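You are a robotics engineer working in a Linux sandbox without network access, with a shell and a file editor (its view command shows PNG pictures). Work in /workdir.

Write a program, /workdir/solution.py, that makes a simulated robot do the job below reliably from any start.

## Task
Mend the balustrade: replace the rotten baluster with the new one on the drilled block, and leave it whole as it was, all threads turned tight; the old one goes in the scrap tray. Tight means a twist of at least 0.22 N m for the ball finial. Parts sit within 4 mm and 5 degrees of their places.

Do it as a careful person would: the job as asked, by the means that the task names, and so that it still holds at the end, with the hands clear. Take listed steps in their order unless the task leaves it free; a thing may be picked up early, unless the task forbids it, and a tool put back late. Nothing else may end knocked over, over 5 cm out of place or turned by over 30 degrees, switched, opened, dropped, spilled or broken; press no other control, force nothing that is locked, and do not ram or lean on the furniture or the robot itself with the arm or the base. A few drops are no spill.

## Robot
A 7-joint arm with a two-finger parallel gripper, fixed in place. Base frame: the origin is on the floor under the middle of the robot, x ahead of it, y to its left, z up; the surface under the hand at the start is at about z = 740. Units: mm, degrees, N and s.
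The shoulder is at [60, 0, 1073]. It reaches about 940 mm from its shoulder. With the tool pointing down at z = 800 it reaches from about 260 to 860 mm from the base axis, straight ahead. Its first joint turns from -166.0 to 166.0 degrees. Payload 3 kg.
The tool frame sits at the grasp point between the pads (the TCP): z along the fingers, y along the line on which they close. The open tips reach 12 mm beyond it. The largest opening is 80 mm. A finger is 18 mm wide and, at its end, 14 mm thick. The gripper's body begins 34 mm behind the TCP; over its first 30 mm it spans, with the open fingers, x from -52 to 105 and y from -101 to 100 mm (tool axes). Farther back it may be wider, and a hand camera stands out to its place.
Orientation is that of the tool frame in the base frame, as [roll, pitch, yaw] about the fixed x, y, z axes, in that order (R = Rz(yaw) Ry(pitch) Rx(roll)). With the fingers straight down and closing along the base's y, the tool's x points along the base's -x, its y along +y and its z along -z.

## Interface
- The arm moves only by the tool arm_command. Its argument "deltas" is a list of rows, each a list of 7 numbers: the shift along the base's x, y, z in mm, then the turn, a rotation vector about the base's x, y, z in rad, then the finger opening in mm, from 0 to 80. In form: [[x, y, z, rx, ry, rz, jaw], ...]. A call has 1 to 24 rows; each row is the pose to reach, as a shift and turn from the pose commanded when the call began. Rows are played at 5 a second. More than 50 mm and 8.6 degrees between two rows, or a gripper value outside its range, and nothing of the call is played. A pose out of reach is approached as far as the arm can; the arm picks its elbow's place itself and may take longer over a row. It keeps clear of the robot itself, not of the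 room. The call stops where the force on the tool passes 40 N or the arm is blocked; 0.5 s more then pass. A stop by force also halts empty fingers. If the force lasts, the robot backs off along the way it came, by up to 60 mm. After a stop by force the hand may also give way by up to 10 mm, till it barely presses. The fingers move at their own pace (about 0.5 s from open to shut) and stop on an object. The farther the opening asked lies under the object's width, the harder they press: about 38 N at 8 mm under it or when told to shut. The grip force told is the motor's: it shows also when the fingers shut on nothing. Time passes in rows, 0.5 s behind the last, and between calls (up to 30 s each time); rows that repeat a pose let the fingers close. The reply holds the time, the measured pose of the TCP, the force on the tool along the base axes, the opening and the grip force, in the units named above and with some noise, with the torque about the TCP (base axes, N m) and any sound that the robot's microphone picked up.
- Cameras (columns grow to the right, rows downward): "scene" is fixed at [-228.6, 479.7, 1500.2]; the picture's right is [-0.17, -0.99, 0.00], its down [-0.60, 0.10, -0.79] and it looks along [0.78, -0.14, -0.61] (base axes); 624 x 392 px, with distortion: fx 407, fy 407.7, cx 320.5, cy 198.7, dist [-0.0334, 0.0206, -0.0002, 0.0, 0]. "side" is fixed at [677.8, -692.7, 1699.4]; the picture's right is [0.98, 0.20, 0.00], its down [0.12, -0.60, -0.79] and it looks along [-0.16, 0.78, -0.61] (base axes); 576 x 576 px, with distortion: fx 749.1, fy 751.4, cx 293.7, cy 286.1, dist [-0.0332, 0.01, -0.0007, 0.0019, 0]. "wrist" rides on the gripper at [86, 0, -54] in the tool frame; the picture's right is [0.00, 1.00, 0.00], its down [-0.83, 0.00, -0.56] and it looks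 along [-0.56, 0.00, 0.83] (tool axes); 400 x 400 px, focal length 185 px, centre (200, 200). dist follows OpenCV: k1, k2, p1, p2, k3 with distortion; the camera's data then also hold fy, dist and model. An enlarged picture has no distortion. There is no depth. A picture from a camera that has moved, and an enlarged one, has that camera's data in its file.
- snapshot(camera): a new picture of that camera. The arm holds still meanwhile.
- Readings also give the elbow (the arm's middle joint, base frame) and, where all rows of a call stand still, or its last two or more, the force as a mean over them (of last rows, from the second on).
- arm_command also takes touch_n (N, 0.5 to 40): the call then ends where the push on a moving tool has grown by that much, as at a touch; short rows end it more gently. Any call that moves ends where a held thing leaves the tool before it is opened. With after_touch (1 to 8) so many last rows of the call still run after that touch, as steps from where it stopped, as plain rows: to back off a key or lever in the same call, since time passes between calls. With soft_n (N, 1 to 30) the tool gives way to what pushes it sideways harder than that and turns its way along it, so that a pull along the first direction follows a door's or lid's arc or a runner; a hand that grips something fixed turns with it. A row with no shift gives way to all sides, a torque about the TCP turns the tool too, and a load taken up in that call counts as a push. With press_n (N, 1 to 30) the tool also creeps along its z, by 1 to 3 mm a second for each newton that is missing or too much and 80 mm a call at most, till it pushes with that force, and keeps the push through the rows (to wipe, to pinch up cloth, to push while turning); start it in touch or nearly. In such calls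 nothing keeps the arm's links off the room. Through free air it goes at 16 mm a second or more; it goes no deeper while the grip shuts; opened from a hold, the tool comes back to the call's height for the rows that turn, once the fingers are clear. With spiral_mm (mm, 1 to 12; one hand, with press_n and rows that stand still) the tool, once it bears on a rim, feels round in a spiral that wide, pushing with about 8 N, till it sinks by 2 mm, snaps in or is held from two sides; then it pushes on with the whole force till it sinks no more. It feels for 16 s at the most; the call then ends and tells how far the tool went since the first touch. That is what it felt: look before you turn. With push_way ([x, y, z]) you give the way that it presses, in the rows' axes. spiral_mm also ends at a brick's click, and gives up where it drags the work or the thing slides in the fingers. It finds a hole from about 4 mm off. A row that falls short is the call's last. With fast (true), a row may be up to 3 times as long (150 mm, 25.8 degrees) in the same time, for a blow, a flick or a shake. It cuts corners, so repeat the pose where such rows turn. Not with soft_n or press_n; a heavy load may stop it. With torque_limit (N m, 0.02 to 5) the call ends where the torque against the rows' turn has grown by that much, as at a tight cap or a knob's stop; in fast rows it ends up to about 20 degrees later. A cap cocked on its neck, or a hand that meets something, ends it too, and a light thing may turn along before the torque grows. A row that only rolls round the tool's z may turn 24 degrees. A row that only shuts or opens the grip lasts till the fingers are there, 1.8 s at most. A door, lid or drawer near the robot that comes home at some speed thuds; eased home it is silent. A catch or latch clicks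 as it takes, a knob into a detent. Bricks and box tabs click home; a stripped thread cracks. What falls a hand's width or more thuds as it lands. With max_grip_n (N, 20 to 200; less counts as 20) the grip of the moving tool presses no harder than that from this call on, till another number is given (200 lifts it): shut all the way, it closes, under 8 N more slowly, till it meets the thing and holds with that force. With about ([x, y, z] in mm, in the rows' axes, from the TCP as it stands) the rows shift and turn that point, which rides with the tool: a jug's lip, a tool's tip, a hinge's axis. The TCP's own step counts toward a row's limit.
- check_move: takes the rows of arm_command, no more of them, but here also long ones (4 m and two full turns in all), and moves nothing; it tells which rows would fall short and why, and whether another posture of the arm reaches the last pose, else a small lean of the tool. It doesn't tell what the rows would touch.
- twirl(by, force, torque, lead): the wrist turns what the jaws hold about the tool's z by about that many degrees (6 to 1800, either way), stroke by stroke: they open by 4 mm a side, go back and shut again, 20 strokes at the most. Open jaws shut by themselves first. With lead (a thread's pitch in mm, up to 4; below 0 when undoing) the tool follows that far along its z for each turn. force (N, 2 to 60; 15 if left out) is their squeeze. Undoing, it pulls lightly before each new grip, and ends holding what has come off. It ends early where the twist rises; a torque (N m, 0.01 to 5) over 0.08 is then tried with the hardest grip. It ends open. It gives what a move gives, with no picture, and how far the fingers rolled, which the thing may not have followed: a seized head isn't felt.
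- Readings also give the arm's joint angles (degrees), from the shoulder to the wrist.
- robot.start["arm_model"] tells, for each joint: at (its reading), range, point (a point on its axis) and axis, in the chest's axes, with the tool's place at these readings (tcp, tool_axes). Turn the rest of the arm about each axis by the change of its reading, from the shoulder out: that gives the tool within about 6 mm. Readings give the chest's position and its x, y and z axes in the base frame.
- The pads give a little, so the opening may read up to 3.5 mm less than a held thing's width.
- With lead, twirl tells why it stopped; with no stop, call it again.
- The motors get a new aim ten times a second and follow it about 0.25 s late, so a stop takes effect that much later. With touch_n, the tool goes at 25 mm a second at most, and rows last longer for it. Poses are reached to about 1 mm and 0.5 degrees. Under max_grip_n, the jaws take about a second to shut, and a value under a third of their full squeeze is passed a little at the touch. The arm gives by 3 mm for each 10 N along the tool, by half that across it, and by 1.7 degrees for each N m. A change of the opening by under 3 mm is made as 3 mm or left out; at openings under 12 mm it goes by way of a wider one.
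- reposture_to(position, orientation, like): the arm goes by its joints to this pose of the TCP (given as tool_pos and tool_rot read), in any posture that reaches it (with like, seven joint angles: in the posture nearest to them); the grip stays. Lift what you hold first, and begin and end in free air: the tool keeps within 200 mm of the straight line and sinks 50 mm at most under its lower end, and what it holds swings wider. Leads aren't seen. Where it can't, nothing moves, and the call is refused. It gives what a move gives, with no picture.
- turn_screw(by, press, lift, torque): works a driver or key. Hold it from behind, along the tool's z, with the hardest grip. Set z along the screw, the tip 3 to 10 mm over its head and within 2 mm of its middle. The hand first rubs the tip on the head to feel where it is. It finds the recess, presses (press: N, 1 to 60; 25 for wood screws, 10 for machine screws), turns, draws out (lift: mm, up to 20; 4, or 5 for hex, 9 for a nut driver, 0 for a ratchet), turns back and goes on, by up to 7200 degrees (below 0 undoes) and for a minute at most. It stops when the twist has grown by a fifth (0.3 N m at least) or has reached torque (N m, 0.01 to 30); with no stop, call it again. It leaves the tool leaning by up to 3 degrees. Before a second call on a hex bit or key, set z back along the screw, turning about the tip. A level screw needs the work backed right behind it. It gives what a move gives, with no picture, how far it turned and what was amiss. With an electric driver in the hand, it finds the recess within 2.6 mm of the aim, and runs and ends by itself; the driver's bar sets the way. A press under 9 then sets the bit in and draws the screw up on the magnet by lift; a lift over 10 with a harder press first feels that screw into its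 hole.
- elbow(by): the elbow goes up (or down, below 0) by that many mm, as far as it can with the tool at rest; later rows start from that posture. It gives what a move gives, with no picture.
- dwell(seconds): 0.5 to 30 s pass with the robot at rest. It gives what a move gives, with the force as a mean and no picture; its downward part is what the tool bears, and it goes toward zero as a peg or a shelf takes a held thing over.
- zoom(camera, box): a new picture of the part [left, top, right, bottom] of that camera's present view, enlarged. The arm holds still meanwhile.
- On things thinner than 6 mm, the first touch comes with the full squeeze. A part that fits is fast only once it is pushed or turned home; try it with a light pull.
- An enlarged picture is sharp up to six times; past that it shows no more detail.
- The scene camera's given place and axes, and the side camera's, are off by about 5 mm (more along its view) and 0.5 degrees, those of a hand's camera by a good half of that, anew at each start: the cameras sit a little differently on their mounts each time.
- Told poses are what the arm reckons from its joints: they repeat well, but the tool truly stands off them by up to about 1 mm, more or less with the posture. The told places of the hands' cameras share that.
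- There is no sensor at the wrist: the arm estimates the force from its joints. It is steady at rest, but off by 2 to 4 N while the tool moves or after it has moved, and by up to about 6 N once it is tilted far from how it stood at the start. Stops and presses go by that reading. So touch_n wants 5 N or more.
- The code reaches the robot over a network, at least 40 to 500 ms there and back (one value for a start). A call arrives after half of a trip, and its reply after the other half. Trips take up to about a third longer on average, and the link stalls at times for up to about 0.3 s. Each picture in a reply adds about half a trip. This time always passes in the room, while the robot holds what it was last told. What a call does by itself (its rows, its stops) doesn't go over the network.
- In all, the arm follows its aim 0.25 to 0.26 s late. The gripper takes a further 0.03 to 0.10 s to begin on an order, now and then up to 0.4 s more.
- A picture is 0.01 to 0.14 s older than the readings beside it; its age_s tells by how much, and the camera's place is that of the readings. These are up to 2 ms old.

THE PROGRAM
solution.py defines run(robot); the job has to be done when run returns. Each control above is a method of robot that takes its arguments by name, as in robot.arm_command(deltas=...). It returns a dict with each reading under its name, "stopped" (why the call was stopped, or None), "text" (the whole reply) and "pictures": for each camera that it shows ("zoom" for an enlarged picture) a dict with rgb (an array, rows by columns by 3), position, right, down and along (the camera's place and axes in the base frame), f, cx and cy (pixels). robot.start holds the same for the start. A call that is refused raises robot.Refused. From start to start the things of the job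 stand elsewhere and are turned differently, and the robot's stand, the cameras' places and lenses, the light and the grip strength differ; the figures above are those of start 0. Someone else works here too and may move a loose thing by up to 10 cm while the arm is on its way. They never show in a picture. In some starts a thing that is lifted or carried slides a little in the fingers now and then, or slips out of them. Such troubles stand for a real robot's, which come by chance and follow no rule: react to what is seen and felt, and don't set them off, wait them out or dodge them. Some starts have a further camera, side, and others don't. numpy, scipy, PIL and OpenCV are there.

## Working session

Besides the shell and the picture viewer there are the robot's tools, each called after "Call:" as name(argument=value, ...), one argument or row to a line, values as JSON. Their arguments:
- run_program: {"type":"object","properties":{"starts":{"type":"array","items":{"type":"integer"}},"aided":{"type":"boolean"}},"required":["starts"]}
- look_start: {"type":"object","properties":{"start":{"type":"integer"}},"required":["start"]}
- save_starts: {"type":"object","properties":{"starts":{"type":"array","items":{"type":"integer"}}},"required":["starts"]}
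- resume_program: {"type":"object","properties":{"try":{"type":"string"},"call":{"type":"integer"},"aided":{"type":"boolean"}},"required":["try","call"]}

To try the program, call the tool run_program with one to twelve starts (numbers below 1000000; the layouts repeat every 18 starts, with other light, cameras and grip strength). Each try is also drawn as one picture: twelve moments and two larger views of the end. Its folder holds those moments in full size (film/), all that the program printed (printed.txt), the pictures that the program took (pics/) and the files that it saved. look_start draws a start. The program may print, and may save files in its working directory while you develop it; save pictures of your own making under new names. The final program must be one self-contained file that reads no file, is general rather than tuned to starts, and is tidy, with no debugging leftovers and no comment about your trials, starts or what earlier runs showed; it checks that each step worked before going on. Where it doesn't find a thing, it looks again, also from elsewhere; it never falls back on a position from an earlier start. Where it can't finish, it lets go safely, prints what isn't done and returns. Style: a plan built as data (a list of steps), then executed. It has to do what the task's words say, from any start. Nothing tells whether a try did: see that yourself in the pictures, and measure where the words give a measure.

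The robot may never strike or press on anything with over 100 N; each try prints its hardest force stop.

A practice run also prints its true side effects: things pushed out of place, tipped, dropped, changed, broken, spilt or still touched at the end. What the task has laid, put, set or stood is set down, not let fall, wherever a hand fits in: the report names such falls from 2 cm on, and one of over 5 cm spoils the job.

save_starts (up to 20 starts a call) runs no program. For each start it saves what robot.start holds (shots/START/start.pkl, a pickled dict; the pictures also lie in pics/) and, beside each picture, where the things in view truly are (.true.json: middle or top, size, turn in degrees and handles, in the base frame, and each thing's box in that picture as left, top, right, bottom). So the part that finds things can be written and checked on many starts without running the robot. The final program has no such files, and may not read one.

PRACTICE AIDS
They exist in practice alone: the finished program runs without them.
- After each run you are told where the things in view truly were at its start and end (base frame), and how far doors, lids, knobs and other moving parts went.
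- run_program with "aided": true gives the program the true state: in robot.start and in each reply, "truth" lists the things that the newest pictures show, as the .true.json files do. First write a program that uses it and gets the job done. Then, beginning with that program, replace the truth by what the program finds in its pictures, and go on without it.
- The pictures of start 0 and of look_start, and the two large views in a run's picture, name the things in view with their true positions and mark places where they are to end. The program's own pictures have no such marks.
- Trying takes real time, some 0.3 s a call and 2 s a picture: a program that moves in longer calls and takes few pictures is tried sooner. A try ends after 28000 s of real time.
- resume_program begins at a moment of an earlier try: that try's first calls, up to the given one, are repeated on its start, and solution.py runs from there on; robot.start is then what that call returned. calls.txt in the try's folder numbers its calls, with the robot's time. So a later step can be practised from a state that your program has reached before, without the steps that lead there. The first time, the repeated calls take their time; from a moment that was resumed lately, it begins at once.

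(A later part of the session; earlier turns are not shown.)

```bash
cd /workdir && cat src/30_vision.py src/40_search.py
```

```text
# ---------------------------------------------------------------- pictures

def ramp(values, low, high):
    return np.clip((values - low) / (high - low), 0, 1).astype(np.float32)


class Camera:
    """How far a camera truly sits from its told place, in its own axes, and how it renders the bench."""

    def __init__(self):
        self.shift, self.rotation, self.bench_colour = np.zeros(3), np.eye(3), None

    def learn_bench(self, views):
        """The bench top is the large bluish green surface in front of the robot."""
        x, y = np.meshgrid(np.arange(-200, 1000, 10.0), np.arange(-900, 900, 10.0))
        plane = np.dstack([x, y, np.full_like(x, BENCH_Z)])
        near = np.abs(np.hypot(x, y) - 675) < 325
        colours = np.vstack([v.sample(v.colour, v.project(plane)[0])[near & v.shows(plane)] for v in views])
        colours = colours[colours[:, 0] <= np.percentile(colours[:, 0], 85)]
        middle = np.median(colours[colours[:, 1] <= np.percentile(colours[:, 1], 15)], axis=0)
        for _ in range(5):
            middle = np.median(colours[(np.abs(colours - middle) < [0.8, 0.07, 0.1]).all(1)], axis=0)
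        self.bench_colour = middle


class View:
    """One picture with its camera."""

    def __init__(self, picture, camera, hand):
        self.camera, self.hand, self.tints = camera, hand, {}
        self.told_eye = vec(*picture["position"])
        self.told_axes = Rotation.from_matrix(np.array([picture[k] for k in ("right", "down", "along")]).T).as_matrix()
        self.f, self.centre = float(picture["f"]), vec(picture["cx"], picture["cy"]) - 0.5
        self.rgb = np.ascontiguousarray(picture["rgb"], np.uint8)
        if picture.get("dist") is not None:
            lens, plain = (np.array([[self.f, 0, self.centre[0]], [0, fy, self.centre[1]], [0, 0, 1]])
                           for fy in (picture.get("fy", self.f), self.f))
            self.rgb = cv2.undistort(self.rgb, lens, np.array(picture["dist"], float), None, plain)
        r, g, b = np.log(cv2.GaussianBlur(self.rgb.astype(np.float32), (0, 0), 0.8) + 10).transpose(2, 0, 1)
        self.colour = np.dstack([(r + g + b) / 3, r - g, g - b])
        self.size = vec(self.rgb.shape[1], self.rgb.shape[0])

    @property
    def eye(self):
        return self.told_eye + self.told_axes @ self.camera.shift

    @property
    def axes(self):
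        return self.told_axes @ self.camera.rotation

    def project(self, points):
        local = (points - self.eye) @ self.axes
        depth = np.maximum(local[..., 2], 1e-3)
        return self.centre + self.f * local[..., :2] / depth[..., None], depth

    def shows(self, points, margin=2):
        pixels, depth = self.project(points)
        return (depth > 20) & np.all((pixels > margin) & (pixels < self.size - 1 - margin), -1)

    def sample(self, image, pixels):
        return cv2.remap(image, pixels.astype(np.float32), None, cv2.INTER_LINEAR, borderMode=cv2.BORDER_REPLICATE)

    def tint(self, name):
        """For each pixel, from 0 to 1, how much it looks like bench, wood, red plastic or grey wood."""
        if not self.tints:
            light, warm, yellow = (self.colour - self.camera.bench_colour).transpose(2, 0, 1)
            red = ramp(warm - yellow, 0.36, 0.5) * ramp(warm, 0.35, 0.5)
            bench = self.bench_mask(light, warm, yellow)
            self.tints = {"bench": bench, "red": red, "wood": ramp(warm, 0.15, 0.36) * (1 - red),
                          "grey": ramp(warm, 0.4, 0.2) * (1 - bench)}
        return self.tints[name]

    def bench_mask(self, light, warm, yellow):
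        """Plainly green pixels, and the worn patches that join them without a sharp edge."""
        calm = cv2.GaussianBlur(warm + 0.12 * np.maximum(light, 0), (0, 0), 1.2)
        loose = (calm < 0.22) & (np.abs(yellow - 0.02) < 0.12) & (light > -1.0) & (self.clear_of([]) > 0)
        plain = ndimage.binary_opening(loose & (calm < 0.1), np.ones((3, 3)))
        patches, count = ndimage.label(loose & (ndimage.gaussian_gradient_magnitude(light, 0.8) < 0.035))
        green = np.r_[0, ndimage.mean(plain, patches, np.arange(1, count + 1))] > 0.5
        return cv2.morphologyEx((plain | green[patches]).astype(np.float32), cv2.MORPH_CLOSE, np.ones((3, 3)))

    def clear_of(self, bodies):
        """0 where the gripper or one of the bodies covers the picture, 1 elsewhere."""
        mask = np.ones(self.rgb.shape[:2], np.float32)
        for body in bodies + self.hand:
            for solid in body.solids:
                pixels, depth = self.project(body.world(solid.fill(15)))
                if (depth > 10).any():
                    cv2.fillConvexPoly(mask, cv2.convexHull(pixels[depth > 10].astype(np.int32)), 0)
        return mask

    def tint_at(self, name, points, clear):
        """A tint at a grid of points, and where the picture shows them."""
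        pixels = self.project(points)[0]
        seen = self.shows(points) * self.sample(clear, pixels)
        return self.sample(self.tint(name), pixels) * seen, seen

    def outline(self, bodies, others):
        """The samples of the bodies' edges that this picture should show."""
        eye = self.eye
        spacing = max(2.0, 7 * np.linalg.norm(bodies[0].origin - eye) / self.f)
        rows = np.vstack([body.edges(eye, spacing) for body in bodies])
        rows = rows[self.shows(rows[:, :3], 4)]
        for body in bodies + others + self.hand:
            if len(rows):
                rows = rows[~body.blocks(rows[:, :3], eye)]
        return rows


class EdgeSearch:
    """How strong the picture's edges are across each sample of a model's outline."""

    STEPS = 48

    def __init__(self, view, rows, pivot, reach):
        points, self.weight = rows[:, :3], rows[:, 6]
        pixels, depth = view.project(points)
        tangent = view.project(points + 0.1 * rows[:, 3:6])[0] - pixels
        tangent /= np.linalg.norm(tangent, axis=1, keepdims=True) + 1e-9
        normal = tangent[:, ::-1] * [1, -1]
        pixel = depth / view.f
        self.noise = np.hypot(0.15, 0.45 * pixel)
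        self.step = np.maximum(reach / self.STEPS, pixel / 3)
        offsets = np.arange(-self.STEPS, self.STEPS + 1) * (self.step / pixel)[:, None]
        across = pixels[:, None] + offsets[..., None] * normal[:, None]
        gap = np.maximum(1.0, self.step / pixel)[:, None, None] * normal[:, None]
        change = sum(view.sample(view.colour, across + gap + k * tangent[:, None])
                     - view.sample(view.colour, across - gap + k * tangent[:, None]) for k in (-2, 0, 2)) / 3
        self.strength = np.linalg.norm(change * [1.0, 1.6, 1.0], axis=2)

        local = (points - view.eye) @ view.axes
        by_local = np.c_[normal, -(normal * local[:, :2]).sum(1) / local[:, 2]]
        by_world = by_local @ view.axes.T
        self.by_body = np.c_[by_world, np.cross(points - pivot, by_world)]
        self.by_camera = -np.c_[by_local, np.cross(local, by_local)]

    def peaks(self, count=4):
        """The strongest edges across each sample: their offsets in mm and how much they count."""
        s = self.strength
        height = np.where((s[:, 1:-1] > s[:, :-2]) & (s[:, 1:-1] >= s[:, 2:]), s[:, 1:-1], 0)
        index = np.argsort(-height, axis=1)[:, :count]
        before, top, after = (np.take_along_axis(s, index + k, 1) for k in range(3))
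        between = np.clip(0.5 * (before - after) / np.minimum(before - 2 * top + after, -1e-9), -1, 1)
        height = np.take_along_axis(height, index, 1)
        return (index + 1 + between - self.STEPS) * self.step[:, None], height ** 2 / (height ** 2 + 0.06 ** 2)

    def score(self, changes):
        """For each change of pose, how well the outline would lie on edges."""
        worth = ndimage.maximum_filter1d(self.strength / (self.strength + 0.12), 5, axis=1)
        worth -= worth.mean(1, keepdims=True)
        keep = np.arange(0, len(worth), 1 + len(worth) // 250)
        index = np.rint(changes @ self.by_body[keep].T / self.step[keep]).astype(int) + self.STEPS
        return (worth[keep, np.clip(index, 0, 2 * self.STEPS)] * self.weight[keep]).sum(1)


def fit(views, bodies, others, spread, axes=np.eye(3), camera=None):
    """Move the bodies together until their outlines lie on the edges in the pictures.

    spread is how far the pose may be off: mm along the axes, then degrees about them. With camera,
    that camera's seat is corrected too. Returns the share of the outline that was seen, counted
    for the direction in which it holds the bodies worst.
    """
    lead, others = bodies[0], [b for b in others if b not in bodies]
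    sigma = np.r_[spread[:3], np.radians(spread[3:]), (3.0,) * 3, (0.006,) * 3] + 1e-7
    if camera is None:
        sigma[6:] = 1e-7
    frame = np.kron(np.eye(2), axes)
    extent = np.linalg.norm(lead.fill(200) - lead.origin, axis=1).max()
    widest = max(3.0, 1.3 * (sigma[:3].max() + extent * sigma[3:6].max()))
    total = np.zeros(12)
    for stage, reach in enumerate((widest, min(widest, 5.0), 3.0, 2.0)):
        outlines = [(view, view.outline(bodies, others)) for view in views]
        searches = [EdgeSearch(view, rows, lead.origin, reach) for view, rows in outlines if len(rows) > 5]
        if not searches:
            return 0.0
        change = np.zeros(12)
        if stage == 0:
            random, width = np.random.default_rng(0), sigma[:6]
            for _ in range(4):
                tried = change[:6] + np.vstack([np.zeros(6), random.uniform(-1, 1, (2500, 6))]) * width
                change[:6] = tried[np.argmax(sum(s.score(tried @ frame.T) for s in searches))]
                width = width * 0.45
        slopes = np.vstack([np.c_[s.by_body @ frame, s.by_camera * (camera is not None)] for s in searches])
        offsets, worth = (np.vstack(x) for x in zip(*(s.peaks() for s in searches)))
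        noise, weight = (np.concatenate([getattr(s, k) for s in searches]) for k in ("noise", "weight"))
        for blur in np.geomspace(reach / 3, reach / 12, 8):
            miss = offsets - (slopes @ change)[:, None]
            share = worth * np.exp(-0.5 * miss ** 2 / (blur ** 2 + 2 * noise[:, None] ** 2))
            share /= share.sum(1, keepdims=True) + 0.15
            w = 0.2 * weight / noise ** 2
            normal = (slopes.T * (w * share.sum(1))) @ slopes + np.diag(sigma ** -2.0)
            pull = slopes.T @ (w * (share * offsets).sum(1)) - total / sigma ** 2
            change = sigma * np.linalg.solve(normal * np.outer(sigma, sigma), pull * sigma)
        total += change
        motion = frame @ change[:6]
        move_together(bodies, lead.origin.copy(), motion[:3], turn(motion[3:]))
        if camera is not None:
            camera.shift = camera.shift + camera.rotation @ change[6:9]
            camera.rotation = camera.rotation @ turn(change[9:])
    on_edge = ((np.abs(miss) < 0.3 + 2 * noise[:, None]) & (worth > 0.3)).any(1)
    holds = weight[:, None] * (slopes[:, :3] @ axes.T @ lead.axes) ** 2
    return min(on_edge @ weight / (weight.sum() + 3), ((on_edge @ holds + 4) / (holds.sum(0) + 5)).min())


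def level_grid(middle, reach, cell, z):
    """Points at height z on a square grid about middle; the first index runs along x."""
    steps = np.arange(-round(reach / cell), round(reach / cell) + 1) * cell
    x, y = np.meshgrid(middle[0] + steps, middle[1] + steps, indexing="ij")
    return np.dstack([x, y, np.full_like(x, z)])


def likely_places(views, bodies, others, reach, turns, count):
    """Shifts and turns on the level that put the bodies on their tint, and their surroundings off it."""
    lead, random, cell = bodies[0], np.random.default_rng(0), 5.0 if reach > 200 else 3.0
    inside = np.vstack([body.fill(7) for body in bodies if body.tint == lead.tint]) - lead.origin
    around = inside[random.integers(len(inside), size=2000)] + [15 * heading(a) for a in random.uniform(0, 360, 2000)]
    around = around[cKDTree(inside).query(around)[0] > 11][:80]
    points = np.vstack([inside[random.integers(len(inside), size=120)], around])
    weights = np.r_[np.full(120, 1 / 120), np.full(len(around), -0.7 / len(around))]
    heights = np.round((lead.origin[2] + points[:, 2]) / 8) * 8
    rim, half = int(np.hypot(points[:, 0], points[:, 1]).max() / cell) + 2, round(reach / cell)
    levels, masks = {}, [cv2.erode(view.clear_of(others), np.ones((5, 5))) for view in views]
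    for z in set(heights):
        grid = level_grid(lead.origin, (half + rim) * cell, cell, z)
        tint, seen = np.sum([view.tint_at(lead.tint, grid, mask) for view, mask in zip(views, masks)], axis=0)
        levels[z] = ((tint + 0.06) / (seen + 0.3)).astype(np.float32)
    scores = np.zeros((len(turns), 2 * half + 1, 2 * half + 1), np.float32)
    for score, angle in zip(scores, turns):
        corners = np.rint(points @ yawed(angle).T / cell).astype(int) + rim
        for (i, j, _), z, weight in zip(corners, heights, weights):
            score += np.float32(weight) * levels[z][i:i + 2 * half + 1, j:j + 2 * half + 1]
    away = np.linalg.norm((level_grid(lead.origin, half * cell, cell, 0) - SHOULDER)[..., :2], axis=2)
    scores[:, (away < 200) | (away > 1000)] = -1
    places, apart = [], round(20 / cell)
    for _ in range(count):
        k, i, j = np.unravel_index(np.argmax(scores), scores.shape)
        places.append((float(scores[k, i, j]), vec(i - half, j - half, 0) * cell, turns[k]))
        scores[max(k - 2, 0):k + 3, max(i - apart, 0):i + apart + 1, max(j - apart, 0):j + apart + 1] = -1
    return [place for place in places if place[0] > max(0.15, 0.6 * places[0][0])]


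def tint_share(views, body, others, name):
    """How much of what the pictures show of a body has this tint."""
    total = np.array([0.0, 3.0])
    for view in views:
        points = body.fill(6)
        points = points[::1 + len(points) // 300]
        for other in others:
            points = points[~other.blocks(points, view.eye)] if other is not body else points
        if len(points):
            inner = view.clear_of([]) * cv2.erode(view.clear_of([]) - view.clear_of([body]), np.ones((3, 3)))
            total += np.sum(view.tint_at(name, points[None], inner), axis=(1, 2))
    return total[0] / total[1]


def search(views, bodies, others, reach, turns, count=5):
    """Put the bodies where they match the pictures best. Returns the share of their outline seen there."""
    start = [body.pose() for body in bodies]
    best = (0.0, 0.0, start)
    for score, shift, angle in likely_places(views, bodies, others, reach, turns, count):
        move_together(bodies, start[0][0], shift, yawed(angle))
        seen = fit(views, bodies, others, (8, 8, 0, 0, 0, 6 if len(turns) > 1 else 0))
        best = max(best, (seen + score, seen, [body.pose() for body in bodies]), key=lambda b: b[0])
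        for body, pose in zip(bodies, start):
            body.put(*pose)
    for body, pose in zip(bodies, best[2]):
        body.put(*pose)
    return best[1]


class Bench:
    """Where the bench top is free, and how high the things on it stand that have no model."""

    MIDDLE, REACH, CELL, TALL = vec(250, 0, 0), 850.0, 10.0, 270.0

    def __init__(self, views, known, z):
        self.z = z
        self.grid = level_grid(self.MIDDLE, self.REACH, self.CELL, z)
        masks = [view.clear_of([]) for view in views]
        height = np.full(self.grid.shape[:2], self.TALL)
        for level in np.arange(self.TALL - 15, -1, -15):
            open_air = [view.tint_at("bench", self.grid + level * UP, mask)[0] for view, mask in zip(views, masks)]
            height[np.max(open_air, axis=0) > 0.9] = level
        patches, _ = ndimage.label(ndimage.binary_opening(height == 0, np.ones((5, 5))))
        large = (np.bincount(patches.ravel()) > 150)[patches] & (patches > 0)
        top = cv2.fillConvexPoly(np.zeros(large.shape, np.uint8), cv2.convexHull(np.argwhere(large)[:, ::-1]), 1) > 0
        height[self.distance_to(known) < 30] = 0
        height = ndimage.grey_opening(height, 2)
        self.room = ndimage.distance_transform_edt(top & (height == 0)) * self.CELL
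        radius = np.linalg.norm(self.grid[..., :2] - SHOULDER[:2], axis=2)
        beyond = top[self.cells(SHOULDER + 0.85 * (self.grid - SHOULDER))] & (radius > 760)
        height[(ndimage.distance_transform_edt(top) < 3) & ~beyond | (radius > 1000)] = 0
        self.height = height
        flank = ndimage.minimum_filter(height, 3)
        self.points = np.vstack([(self.grid + level * UP)[(height >= level) & (flank < level + 15)]
                                 for level in np.arange(15, self.TALL + 1, 15)])

    def cells(self, points):
        index = np.rint((points[..., :2] - self.grid[0, 0, :2]) / self.CELL).astype(int)
        return tuple(np.moveaxis(np.clip(index, 0, len(self.grid) - 1), -1, 0))

    def distance_to(self, bodies):
        """For each cell, how far it lies from the ground that the bodies cover."""
        open_ground = np.ones(self.grid.shape[:2], bool)
        for body in bodies:
            open_ground[self.cells(body.fill(7))] = False
        return ndimage.distance_transform_edt(open_ground) * self.CELL
```

```bash
cd /workdir && cat src/50_arm.py src/60_job.py
```

```text
# ---------------------------------------------------------------- the arm

MAX_STRETCH = 706.0


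class Trouble(Exception):
    """A step did not work out."""


class Dropped(Trouble):
    """The part has left the fingers."""


class Pose:
    """A place of the tool. At zero angles the fingers point down; lean tips them along the yaw."""

    def __init__(self, position, yaw, lean=0.0, roll=0.0):
        self.position, self.yaw, self.lean, self.roll = vec(*position), yaw, lean, roll
        self.angles = vec(yaw, lean, roll)
        self.axes = Rotation.from_euler("ZYX", [yaw, -lean, roll], degrees=True).as_matrix() @ TOOL_DOWN

    @staticmethod
    def of(position, axes, near_yaw=None):
        """The pose with these axes; of its yaws, the one within the wrist's range or nearest near_yaw."""
        yaw, pitch, roll = Rotation.from_matrix(axes @ TOOL_DOWN).as_euler("ZYX", degrees=True)
        return Pose(position, wrap(yaw, azimuth(position) + 45 if near_yaw is None else near_yaw), -pitch, roll)

    def shifted(self, shift):
        return Pose(self.position + shift, *self.angles)

    def backed(self, distance):
        return self.shifted(-distance * self.axes[:, 2])

    def line_to(self, goal, step, angle_step=8.0):
        shift, change = goal.position - self.position, goal.angles - self.angles
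        count = max(1, math.ceil(np.linalg.norm(shift) / step), math.ceil(np.linalg.norm(change) / angle_step))
        return [Pose(self.position + t * shift, *(self.angles + t * change)) for t in np.arange(1, count + 1) / count]

    def wrist(self):
        """The middle of the wrist, and the way from the tool's axis to it."""
        along = self.axes[:, 2]
        behind = self.position - 207 * along
        inward = unit(np.cross(along, np.cross(SHOULDER - behind, along)))
        return behind + 88 * inward, inward

    def stretch(self):
        return np.linalg.norm(self.wrist()[0] - SHOULDER)

    def forearm(self):
        """The forearm's direction, with the elbow up."""
        span = self.wrist()[0] - SHOULDER
        length = np.linalg.norm(span)
        dip = math.acos(np.clip((392.8 ** 2 + length ** 2 - 326.6 ** 2) / (2 * 392.8 * length), -1, 1)) + 0.21
        return turn(dip * unit(np.cross(UP, span))) @ span / length

    def strain(self):
        """0 where the arm takes this pose with ease; it grows near the limits of its joints."""
        stretch, forearm = self.stretch(), self.forearm()
        across = unit(np.cross(UP, self.wrist()[0] - SHOULDER))
        bend = math.degrees(math.asin(np.cross(forearm, self.axes[:, 2]) @ across)) if forearm[2] < -0.3 else 90
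        twist = abs(self.yaw - azimuth(self.position) - 45)
        return (4 * max(0, stretch - MAX_STRETCH + 4) + max(0, 320 - stretch) + max(0, 10 - bend)
                + 4 * max(0, -15 - bend) + 4 * max(0, twist - 142))

    def within_reach(self):
        """This pose, drawn in or pushed out as far as the arm needs."""
        pose, outward = self, heading(azimuth(self.position))
        for _ in range(100):
            stretch = pose.stretch()
            if 300 <= stretch <= MAX_STRETCH:
                break
            pose = pose.shifted(outward * (5 if stretch < 300 else -5))
        return pose


def finger_boxes(opening, sizes):
    return [Box((-x, min(side * (opening / 2 + y) for y in ys), z0), (x, max(side * (opening / 2 + y) for y in ys), z1))
            for side in (-1, 1) for x, ys, (z0, z1) in sizes]


def hand_in_view(position, axes, opening):
    """What of the gripper hides things from its own camera."""
    fingers = finger_boxes(opening, [(11, (-1.5, 16), (-14, 14)), (13, (3, 24), (-24, -5)), (14, (8, 34), (-40, -16))])
    return Body("hand", [Box((-40, -110, -110), (17, 110, -33))] + fingers, position, axes)


def arm_bodies(pose, opening):
    """Fingers, gripper with camera, wrist and forearm as blocks, to keep them clear of things."""
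    (wrist, inward), forearm, along = pose.wrist(), pose.forearm(), pose.axes[:, 2]
    across = unit(np.cross(UP, forearm))
    fingers = finger_boxes(opening, [(9, (0, 14), (-18, 12)), (11, (0, 24), (-34, -18))])
    gripper = [Box((-52, -101, -110), (35, 101, -34)), Box((30, -30, -100), (108, 30, -34)),
               Box((-70, -70, -260), (70, 70, -110))]
    return [Body("fingers", fingers, pose.position, pose.axes), Body("gripper", gripper, pose.position, pose.axes),
            Body("wrist", [Box((-130, -125, -60), (55, 125, 55))], wrist, np.c_[inward, np.cross(along, inward), along]),
            Body("forearm", [Box((-250, -125, -55), (0, 125, 55))], wrist,
                 np.c_[forearm, across, np.cross(forearm, across)])]


class Arm:
    """Moves the tool. aim is the commanded pose, tool the measured one; a held part goes with the tool."""

    def __init__(self, robot):
        self.robot, self.held, self.hold = robot, None, None
        self.read(robot.start, azimuth(vec(*robot.start["tool_pos"])) - robot.start["joint angles"][6])
        self.aim, self.jaw = self.tool, self.opening

    def read(self, reply, near_yaw):
        axes = Rotation.from_euler("xyz", reply["tool_rot"], degrees=True).as_matrix()
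        self.tool = Pose.of(vec(*reply["tool_pos"]), axes, near_yaw)
        self.force, self.twist, self.opening = vec(*reply["ft_force"]), reply["torque"][2], reply["gripper_width"]
        if self.held:
            self.held.put(*self.carried(self.tool))

    def rows(self, poses):
        return [[*map(float, pose.position - self.aim.position),
                 *map(float, Rotation.from_matrix(pose.axes @ self.aim.axes.T).as_rotvec()), float(self.jaw)]
                for pose in poses]

    def play(self, poses, **options):
        """Go through the poses. Returns why the arm stopped short, or None."""
        for first in range(0, len(poses), 24):
            part = poses[first:first + 24]
            reply = self.robot.arm_command(deltas=self.rows(part), **options)
            self.read(reply, azimuth(vec(*reply["tool_pos"])) + 45)
            stopped = reply["stopped"]
            off = np.linalg.norm(self.tool.position - part[-1].position)
            if not stopped and (off > 4 + np.linalg.norm(self.force) / 3 or abs(self.tool.yaw - part[-1].yaw) > 4):
                stopped = "the pose was not reached"
            self.aim = self.tool if stopped else part[-1]
            if self.held and self.opening < self.held.kind.width - 6:
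                part, self.held = self.held, None
                raise Dropped(f"the {part.name} slipped out")
            if stopped:
                return stopped
        return None

    def follow(self, poses):
        stopped = self.play(poses)
        if stopped:
            raise Trouble(f"the arm was stopped ({stopped})")

    def move(self, goal, step=20.0, angle_step=8.0):
        self.follow(self.aim.line_to(goal, step, angle_step))

    def feel(self, goal, force=6.0):
        """Move slowly to goal. Returns whether something was touched on the way."""
        return self.play(self.aim.line_to(goal, 10.0, 4.0), touch_n=force) is not None

    def set_jaw(self, opening, **options):
        if abs(opening - self.jaw) > 1 or options:
            self.jaw = opening
            self.play([self.aim], **options)

    def take_hold(self, part):
        """From now on the part goes with the tool, as it lies to it now."""
        self.held = part
        self.hold = (part.origin - self.tool.position) @ self.tool.axes, self.tool.axes.T @ part.axes

    def let_go(self, opening):
        self.held = None
        self.set_jaw(opening)

    def carried(self, pose):
        """Where the held part is with the tool at pose."""
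        return pose.position + pose.axes @ self.hold[0], pose.axes @ self.hold[1]

    def pose_for(self, origin, yaw):
        """The pose at about this yaw in which the held part stands upright at origin."""
        axes = Pose(origin, yaw, self.tool.lean).axes
        axes = swing(axes @ self.hold[1][:, 2], UP) @ axes
        return Pose.of(origin - axes @ self.hold[0], axes, yaw)


class Eyes:
    """Takes the pictures."""

    def __init__(self, robot, arm):
        self.robot, self.arm = robot, arm
        self.cameras = {name: Camera() for name in robot.start["pictures"]}
        self.first = [self.view(name, picture) for name, picture in robot.start["pictures"].items()]
        for view in self.first:
            view.camera.learn_bench([view])

    def view(self, name, picture):
        tool = self.arm.tool
        hand = [hand_in_view(tool.position, tool.axes, self.arm.opening)] if name == "wrist" else []
        return View(picture, self.cameras[name], hand)

    def snapshot(self, name):
        return self.view(name, self.robot.snapshot(camera=name)["pictures"][name])

    def close_up(self, bodies):
        """The wrist camera's picture of the bodies, enlarged as far as they fit."""
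        tool = self.arm.tool
        points = np.vstack([body.fill(30) for body in bodies]) - tool.position
        local = (points @ tool.axes - [86, 0, -54]) @ np.array([[0, 1, 0], [-0.83, 0, -0.56], [-0.56, 0, 0.83]]).T
        depth = np.maximum(local[:, 2:], 20)
        pixels, margin = 200 + 185 * local[:, :2] / depth, 185 * 20 / depth
        low, high = np.clip((pixels - margin).min(0), 0, 400), np.clip((pixels + margin).max(0), 0, 400)
        size = int(max(100, *(high - low)))
        if size > 320:
            return self.snapshot("wrist")
        left, top = (int(v) for v in np.clip((low + high - size) / 2, 0, 400 - size))
        reply = self.robot.zoom(camera="wrist", box=[left, top, left + size, top + size])
        return self.view("wrist", reply["pictures"]["zoom"])


# ---------------------------------------------------------------- finding things and getting about

TRAVEL_HEIGHT = 285.0       # over the bench, for the lowest point of the hand and its load
GOOD_FIT = 0.55
HALF_TURN = np.arange(0, 180, 7.5)
LEVEL = (0.3, 0.3)          # how far, in degrees, a standing thing may be off the level


class Workplace:
    """The things on the bench as the cameras show them, and safe ways among them."""

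    def __init__(self, robot):
        self.arm = Arm(robot)
        self.eyes = Eyes(robot, self.arm)
        self.sill, self.tray, self.block = Part("sill", SILL), Part("tray", TRAY), Part("block", BLOCK)
        self.balusters = [Part("baluster", BALUSTER, vec(x, 0, SILL_TOP + SHOULDER_Z)) for x in SOCKET_X]
        self.parts = {part.name: part for part in (
            Part("drilled rail", DRILLED_RAIL, vec(0, 0, POST_TOP + 7)),
            Part("handrail", HANDRAIL, vec(0, 0, POST_TOP + 25)),
            Part("first finial", FINIAL, vec(STUD_X[0], 0, POST_TOP + 36 + FINIAL_FOOT)),
            Part("second finial", FINIAL, vec(STUD_X[1], 0, POST_TOP + 36 + FINIAL_FOOT)))}
        self.things = [self.sill] + self.balusters + list(self.parts.values())
        self.sill.origin = vec(*Bench.MIDDLE[:2], BENCH_Z)
        for part in self.things[1:]:
            part.set_on(self.sill, part.home)
        self.bench, self.views, self.cloud = None, [], {}

    def group(self, part):
        """The parts that stand and move together with this one, the carrying one first."""
        base = part.base or part
        return [base] + [thing for thing in self.things if thing.base is base]

    def besides(self, parts):
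        return [thing for thing in self.things if thing not in parts]

    def obstacles(self, ignore):
        things = self.besides(list(ignore) + [self.arm.held])
        for thing in things:
            if thing not in self.cloud:
                self.cloud[thing] = thing.local(thing.fill(10))
        return np.vstack([thing.world(self.cloud[thing]) for thing in things]
                         + ([self.bench.points] if self.bench else []))

    def moving_bodies(self, pose, opening):
        held = self.arm.held
        return arm_bodies(pose, opening) + ([Body(held.name, [held.kind.hull], *self.arm.carried(pose))] if held else [])

    def clearance(self, pose, points, opening=None, load=True):
        """The least distance, up to 40 mm, of the arm at pose from the points and from the bench top."""
        bodies = self.moving_bodies(pose, self.arm.jaw if opening is None else opening)
        points = points[np.abs(points[:, :2] - pose.position[:2]).max(1) < 420]
        least = min(40.0, bodies[1].fill(999)[:, 2].min() - BENCH_Z + 15)
        for body in bodies if load else bodies[:4]:
            near = body.local(points[points[:, 2] > body.fill(999)[:, 2].min() - 40])
            if len(near):
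                least = min(least, *(box.distance(near).min() for box in body.solids))
        return least

    def worth(self, pose, points, opening=None):
        """How good a pose is to grip or let go in."""
        return self.clearance(pose, points, opening, load=False) - pose.strain()

    def route(self, goal):
        """The poses that lead to goal: straight if that is short and clear, else over the top of all things."""
        start, points = self.arm.aim, self.obstacles([])
        straight = start.line_to(goal, 20.0)
        wanted = min(25, self.clearance(start, points), self.clearance(goal, points)) - 2
        if np.linalg.norm((goal.position - start.position)[:2]) < 160:
            if all(self.clearance(pose, points) >= wanted for pose in straight):
                return straight
        hang = max(pose.position[2] - body.fill(999)[:, 2].min()
                   for pose in start.line_to(goal, 999, 15) + [start] for body in self.moving_bodies(pose, 80))
        ends = [vec(azimuth(p.position), np.linalg.norm((p.position - SHOULDER)[:2]),
                    max(p.position[2], BENCH_Z + TRAVEL_HEIGHT + hang), *p.angles) for p in (start, goal)]
        ways = []
        for t in np.linspace(0, 1, 2 + int(abs(ends[1][0] - ends[0][0]) / 20)):
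            side, radius, z, *angles = ends[0] + t * (ends[1] - ends[0])
            ways.append(Pose(around_robot(side, radius, z), *angles).within_reach())
        poses = [start]
        for way in ways:
            poses += [pose.within_reach() for pose in poses[-1].line_to(way, 40.0)]
        return poses[1:] + poses[-1].line_to(goal, 20.0)

    def travel(self, goal):
        self.arm.follow(self.route(goal))

    def look_from_above(self, point, height, twist=0.0):
        """Bring the wrist camera this high over the bench and have it face point."""
        yaw = azimuth(point) + twist
        position = point * [1, 1, 0] + (BENCH_Z + height) * UP
        self.travel(Pose(position - 0.25 * (position[2] - point[2]) * heading(yaw), yaw, -8).within_reach())

    def seek(self, views, parts, reach, turns, enough=GOOD_FIT):
        """Search for parts around their present place. Returns whether they were found; else they stay."""
        poses = [part.pose() for part in parts]
        if search(views, parts, self.besides(parts), reach, turns, count=8) > enough:
            return True
        for part, pose in zip(parts, poses):
            part.put(*pose)
        return False

    def confirm(self, views, parts, spread, axes=np.eye(3)):
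        """Fit parts near their present place. Returns whether they were seen there; else they stay."""
        poses = [part.pose() for part in parts]
        if fit(views, parts, self.things, spread, axes) > GOOD_FIT:
            return True
        for part, pose in zip(parts, poses):
            part.put(*pose)
        return False

    def locate(self, part):
        """Look where a part is now, searching from other places if need be. Returns whether it had moved."""
        before = part.fill(999)
        group = sorted(self.group(part), key=lambda thing: thing is self.block)
        views = [self.eyes.close_up(group)]
        found = self.confirm(views, group, (5, 5, 0.5, 0, 0, 1.5))
        if found and part.base is self.sill:
            found = self.confirm(views, [part], (1.5, 1.5, 0.5, *LEVEL, 0.5))
        if found:
            return np.abs(part.fill(999) - before).max() > 8
        turns = [0.0] if group[0].kind.round and part.tilt() < 10 else np.arange(-45, 46, 5.0)
        for twist in (None, 0, 90, -90):
            if twist is not None:
                self.look_from_above(part.origin, 400, twist)
            if self.seek([self.eyes.snapshot("wrist")], group, 140, turns):
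                return True
        raise Trouble(f"the {part.name} is not to be seen")

    def sweep(self, twist):
        """Wrist pictures along that stretch of the bench which lies within reach."""
        sides = np.arange(-150, 151, 5.0)
        ring = np.array([[around_robot(side, radius) for side in sides] for radius in range(400, 751, 25)])
        bench = np.max([view.tint_at("bench", ring, view.clear_of([]))[0] for view in self.eyes.first], axis=0)
        sides = np.r_[sides[bench.sum(0) > 3], azimuth(self.sill.origin)]
        views = []
        for side in np.linspace(sides.min() + 10, sides.max() - 10, 2 + int(np.ptp(sides) / 50)):
            self.look_from_above(around_robot(side, 680), 470, twist)
            views.append(self.eyes.snapshot("wrist"))
        return views

    def find_balustrade(self):
        """Find the balustrade, and set the wrist camera right by looking at it from several sides."""
        frame, views = self.group(self.sill), self.eyes.first
        for twist in (0, 90, None):
            move_together(frame, self.sill.origin, (Bench.MIDDLE - self.sill.origin) * [1, 1, 0], np.eye(3))
            if self.seek(views, frame, 800, HALF_TURN, enough=0.3):
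                self.look_from_above(self.sill.origin + 130 * UP, 480)
                self.views = [self.eyes.snapshot("wrist")]
                if self.seek(self.views, frame, 140, np.arange(-20, 21, 5.0)):
                    break
            if twist is None:
                raise Trouble("the balustrade was not found")
            views = self.sweep(twist)
        for twist in (140, 30, -80):
            self.look_from_above(self.sill.origin + 130 * UP, 350, twist)
            self.views.append(self.eyes.snapshot("wrist"))
        if fit(self.views, frame, [], (4, 4, 1.5, 0.1, 0.1, 1), camera=self.eyes.cameras["wrist"]) < GOOD_FIT:
            raise Trouble("the balustrade does not look as it should")

    def survey(self):
        """Find the tray and the new baluster, the free places on the bench, and what is in the way."""
        new = self.parts["new baluster"] = Part("new baluster", BALUSTER)
        self.block.origin = self.tray.origin = vec(*Bench.MIDDLE[:2], self.sill.origin[2])
        new.set_on(self.block, (BLOCK_TOP + SHOULDER_Z) * UP)
        missing = [([self.tray], HALF_TURN), ([new, self.block], [0.0])]
        for twist in (0, 90, -60):
            self.views += self.sweep(twist)
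            self.eyes.cameras["wrist"].learn_bench(self.views)
            for parts, turns in list(missing):
                if self.seek(self.views, parts, 800, turns):
                    self.things += parts
                    missing.remove((parts, turns))
            if not missing:
                self.bench = Bench(self.views, self.things, self.sill.origin[2])
                return
        raise Trouble(f"the {missing[0][0][0].name} was not found")
```

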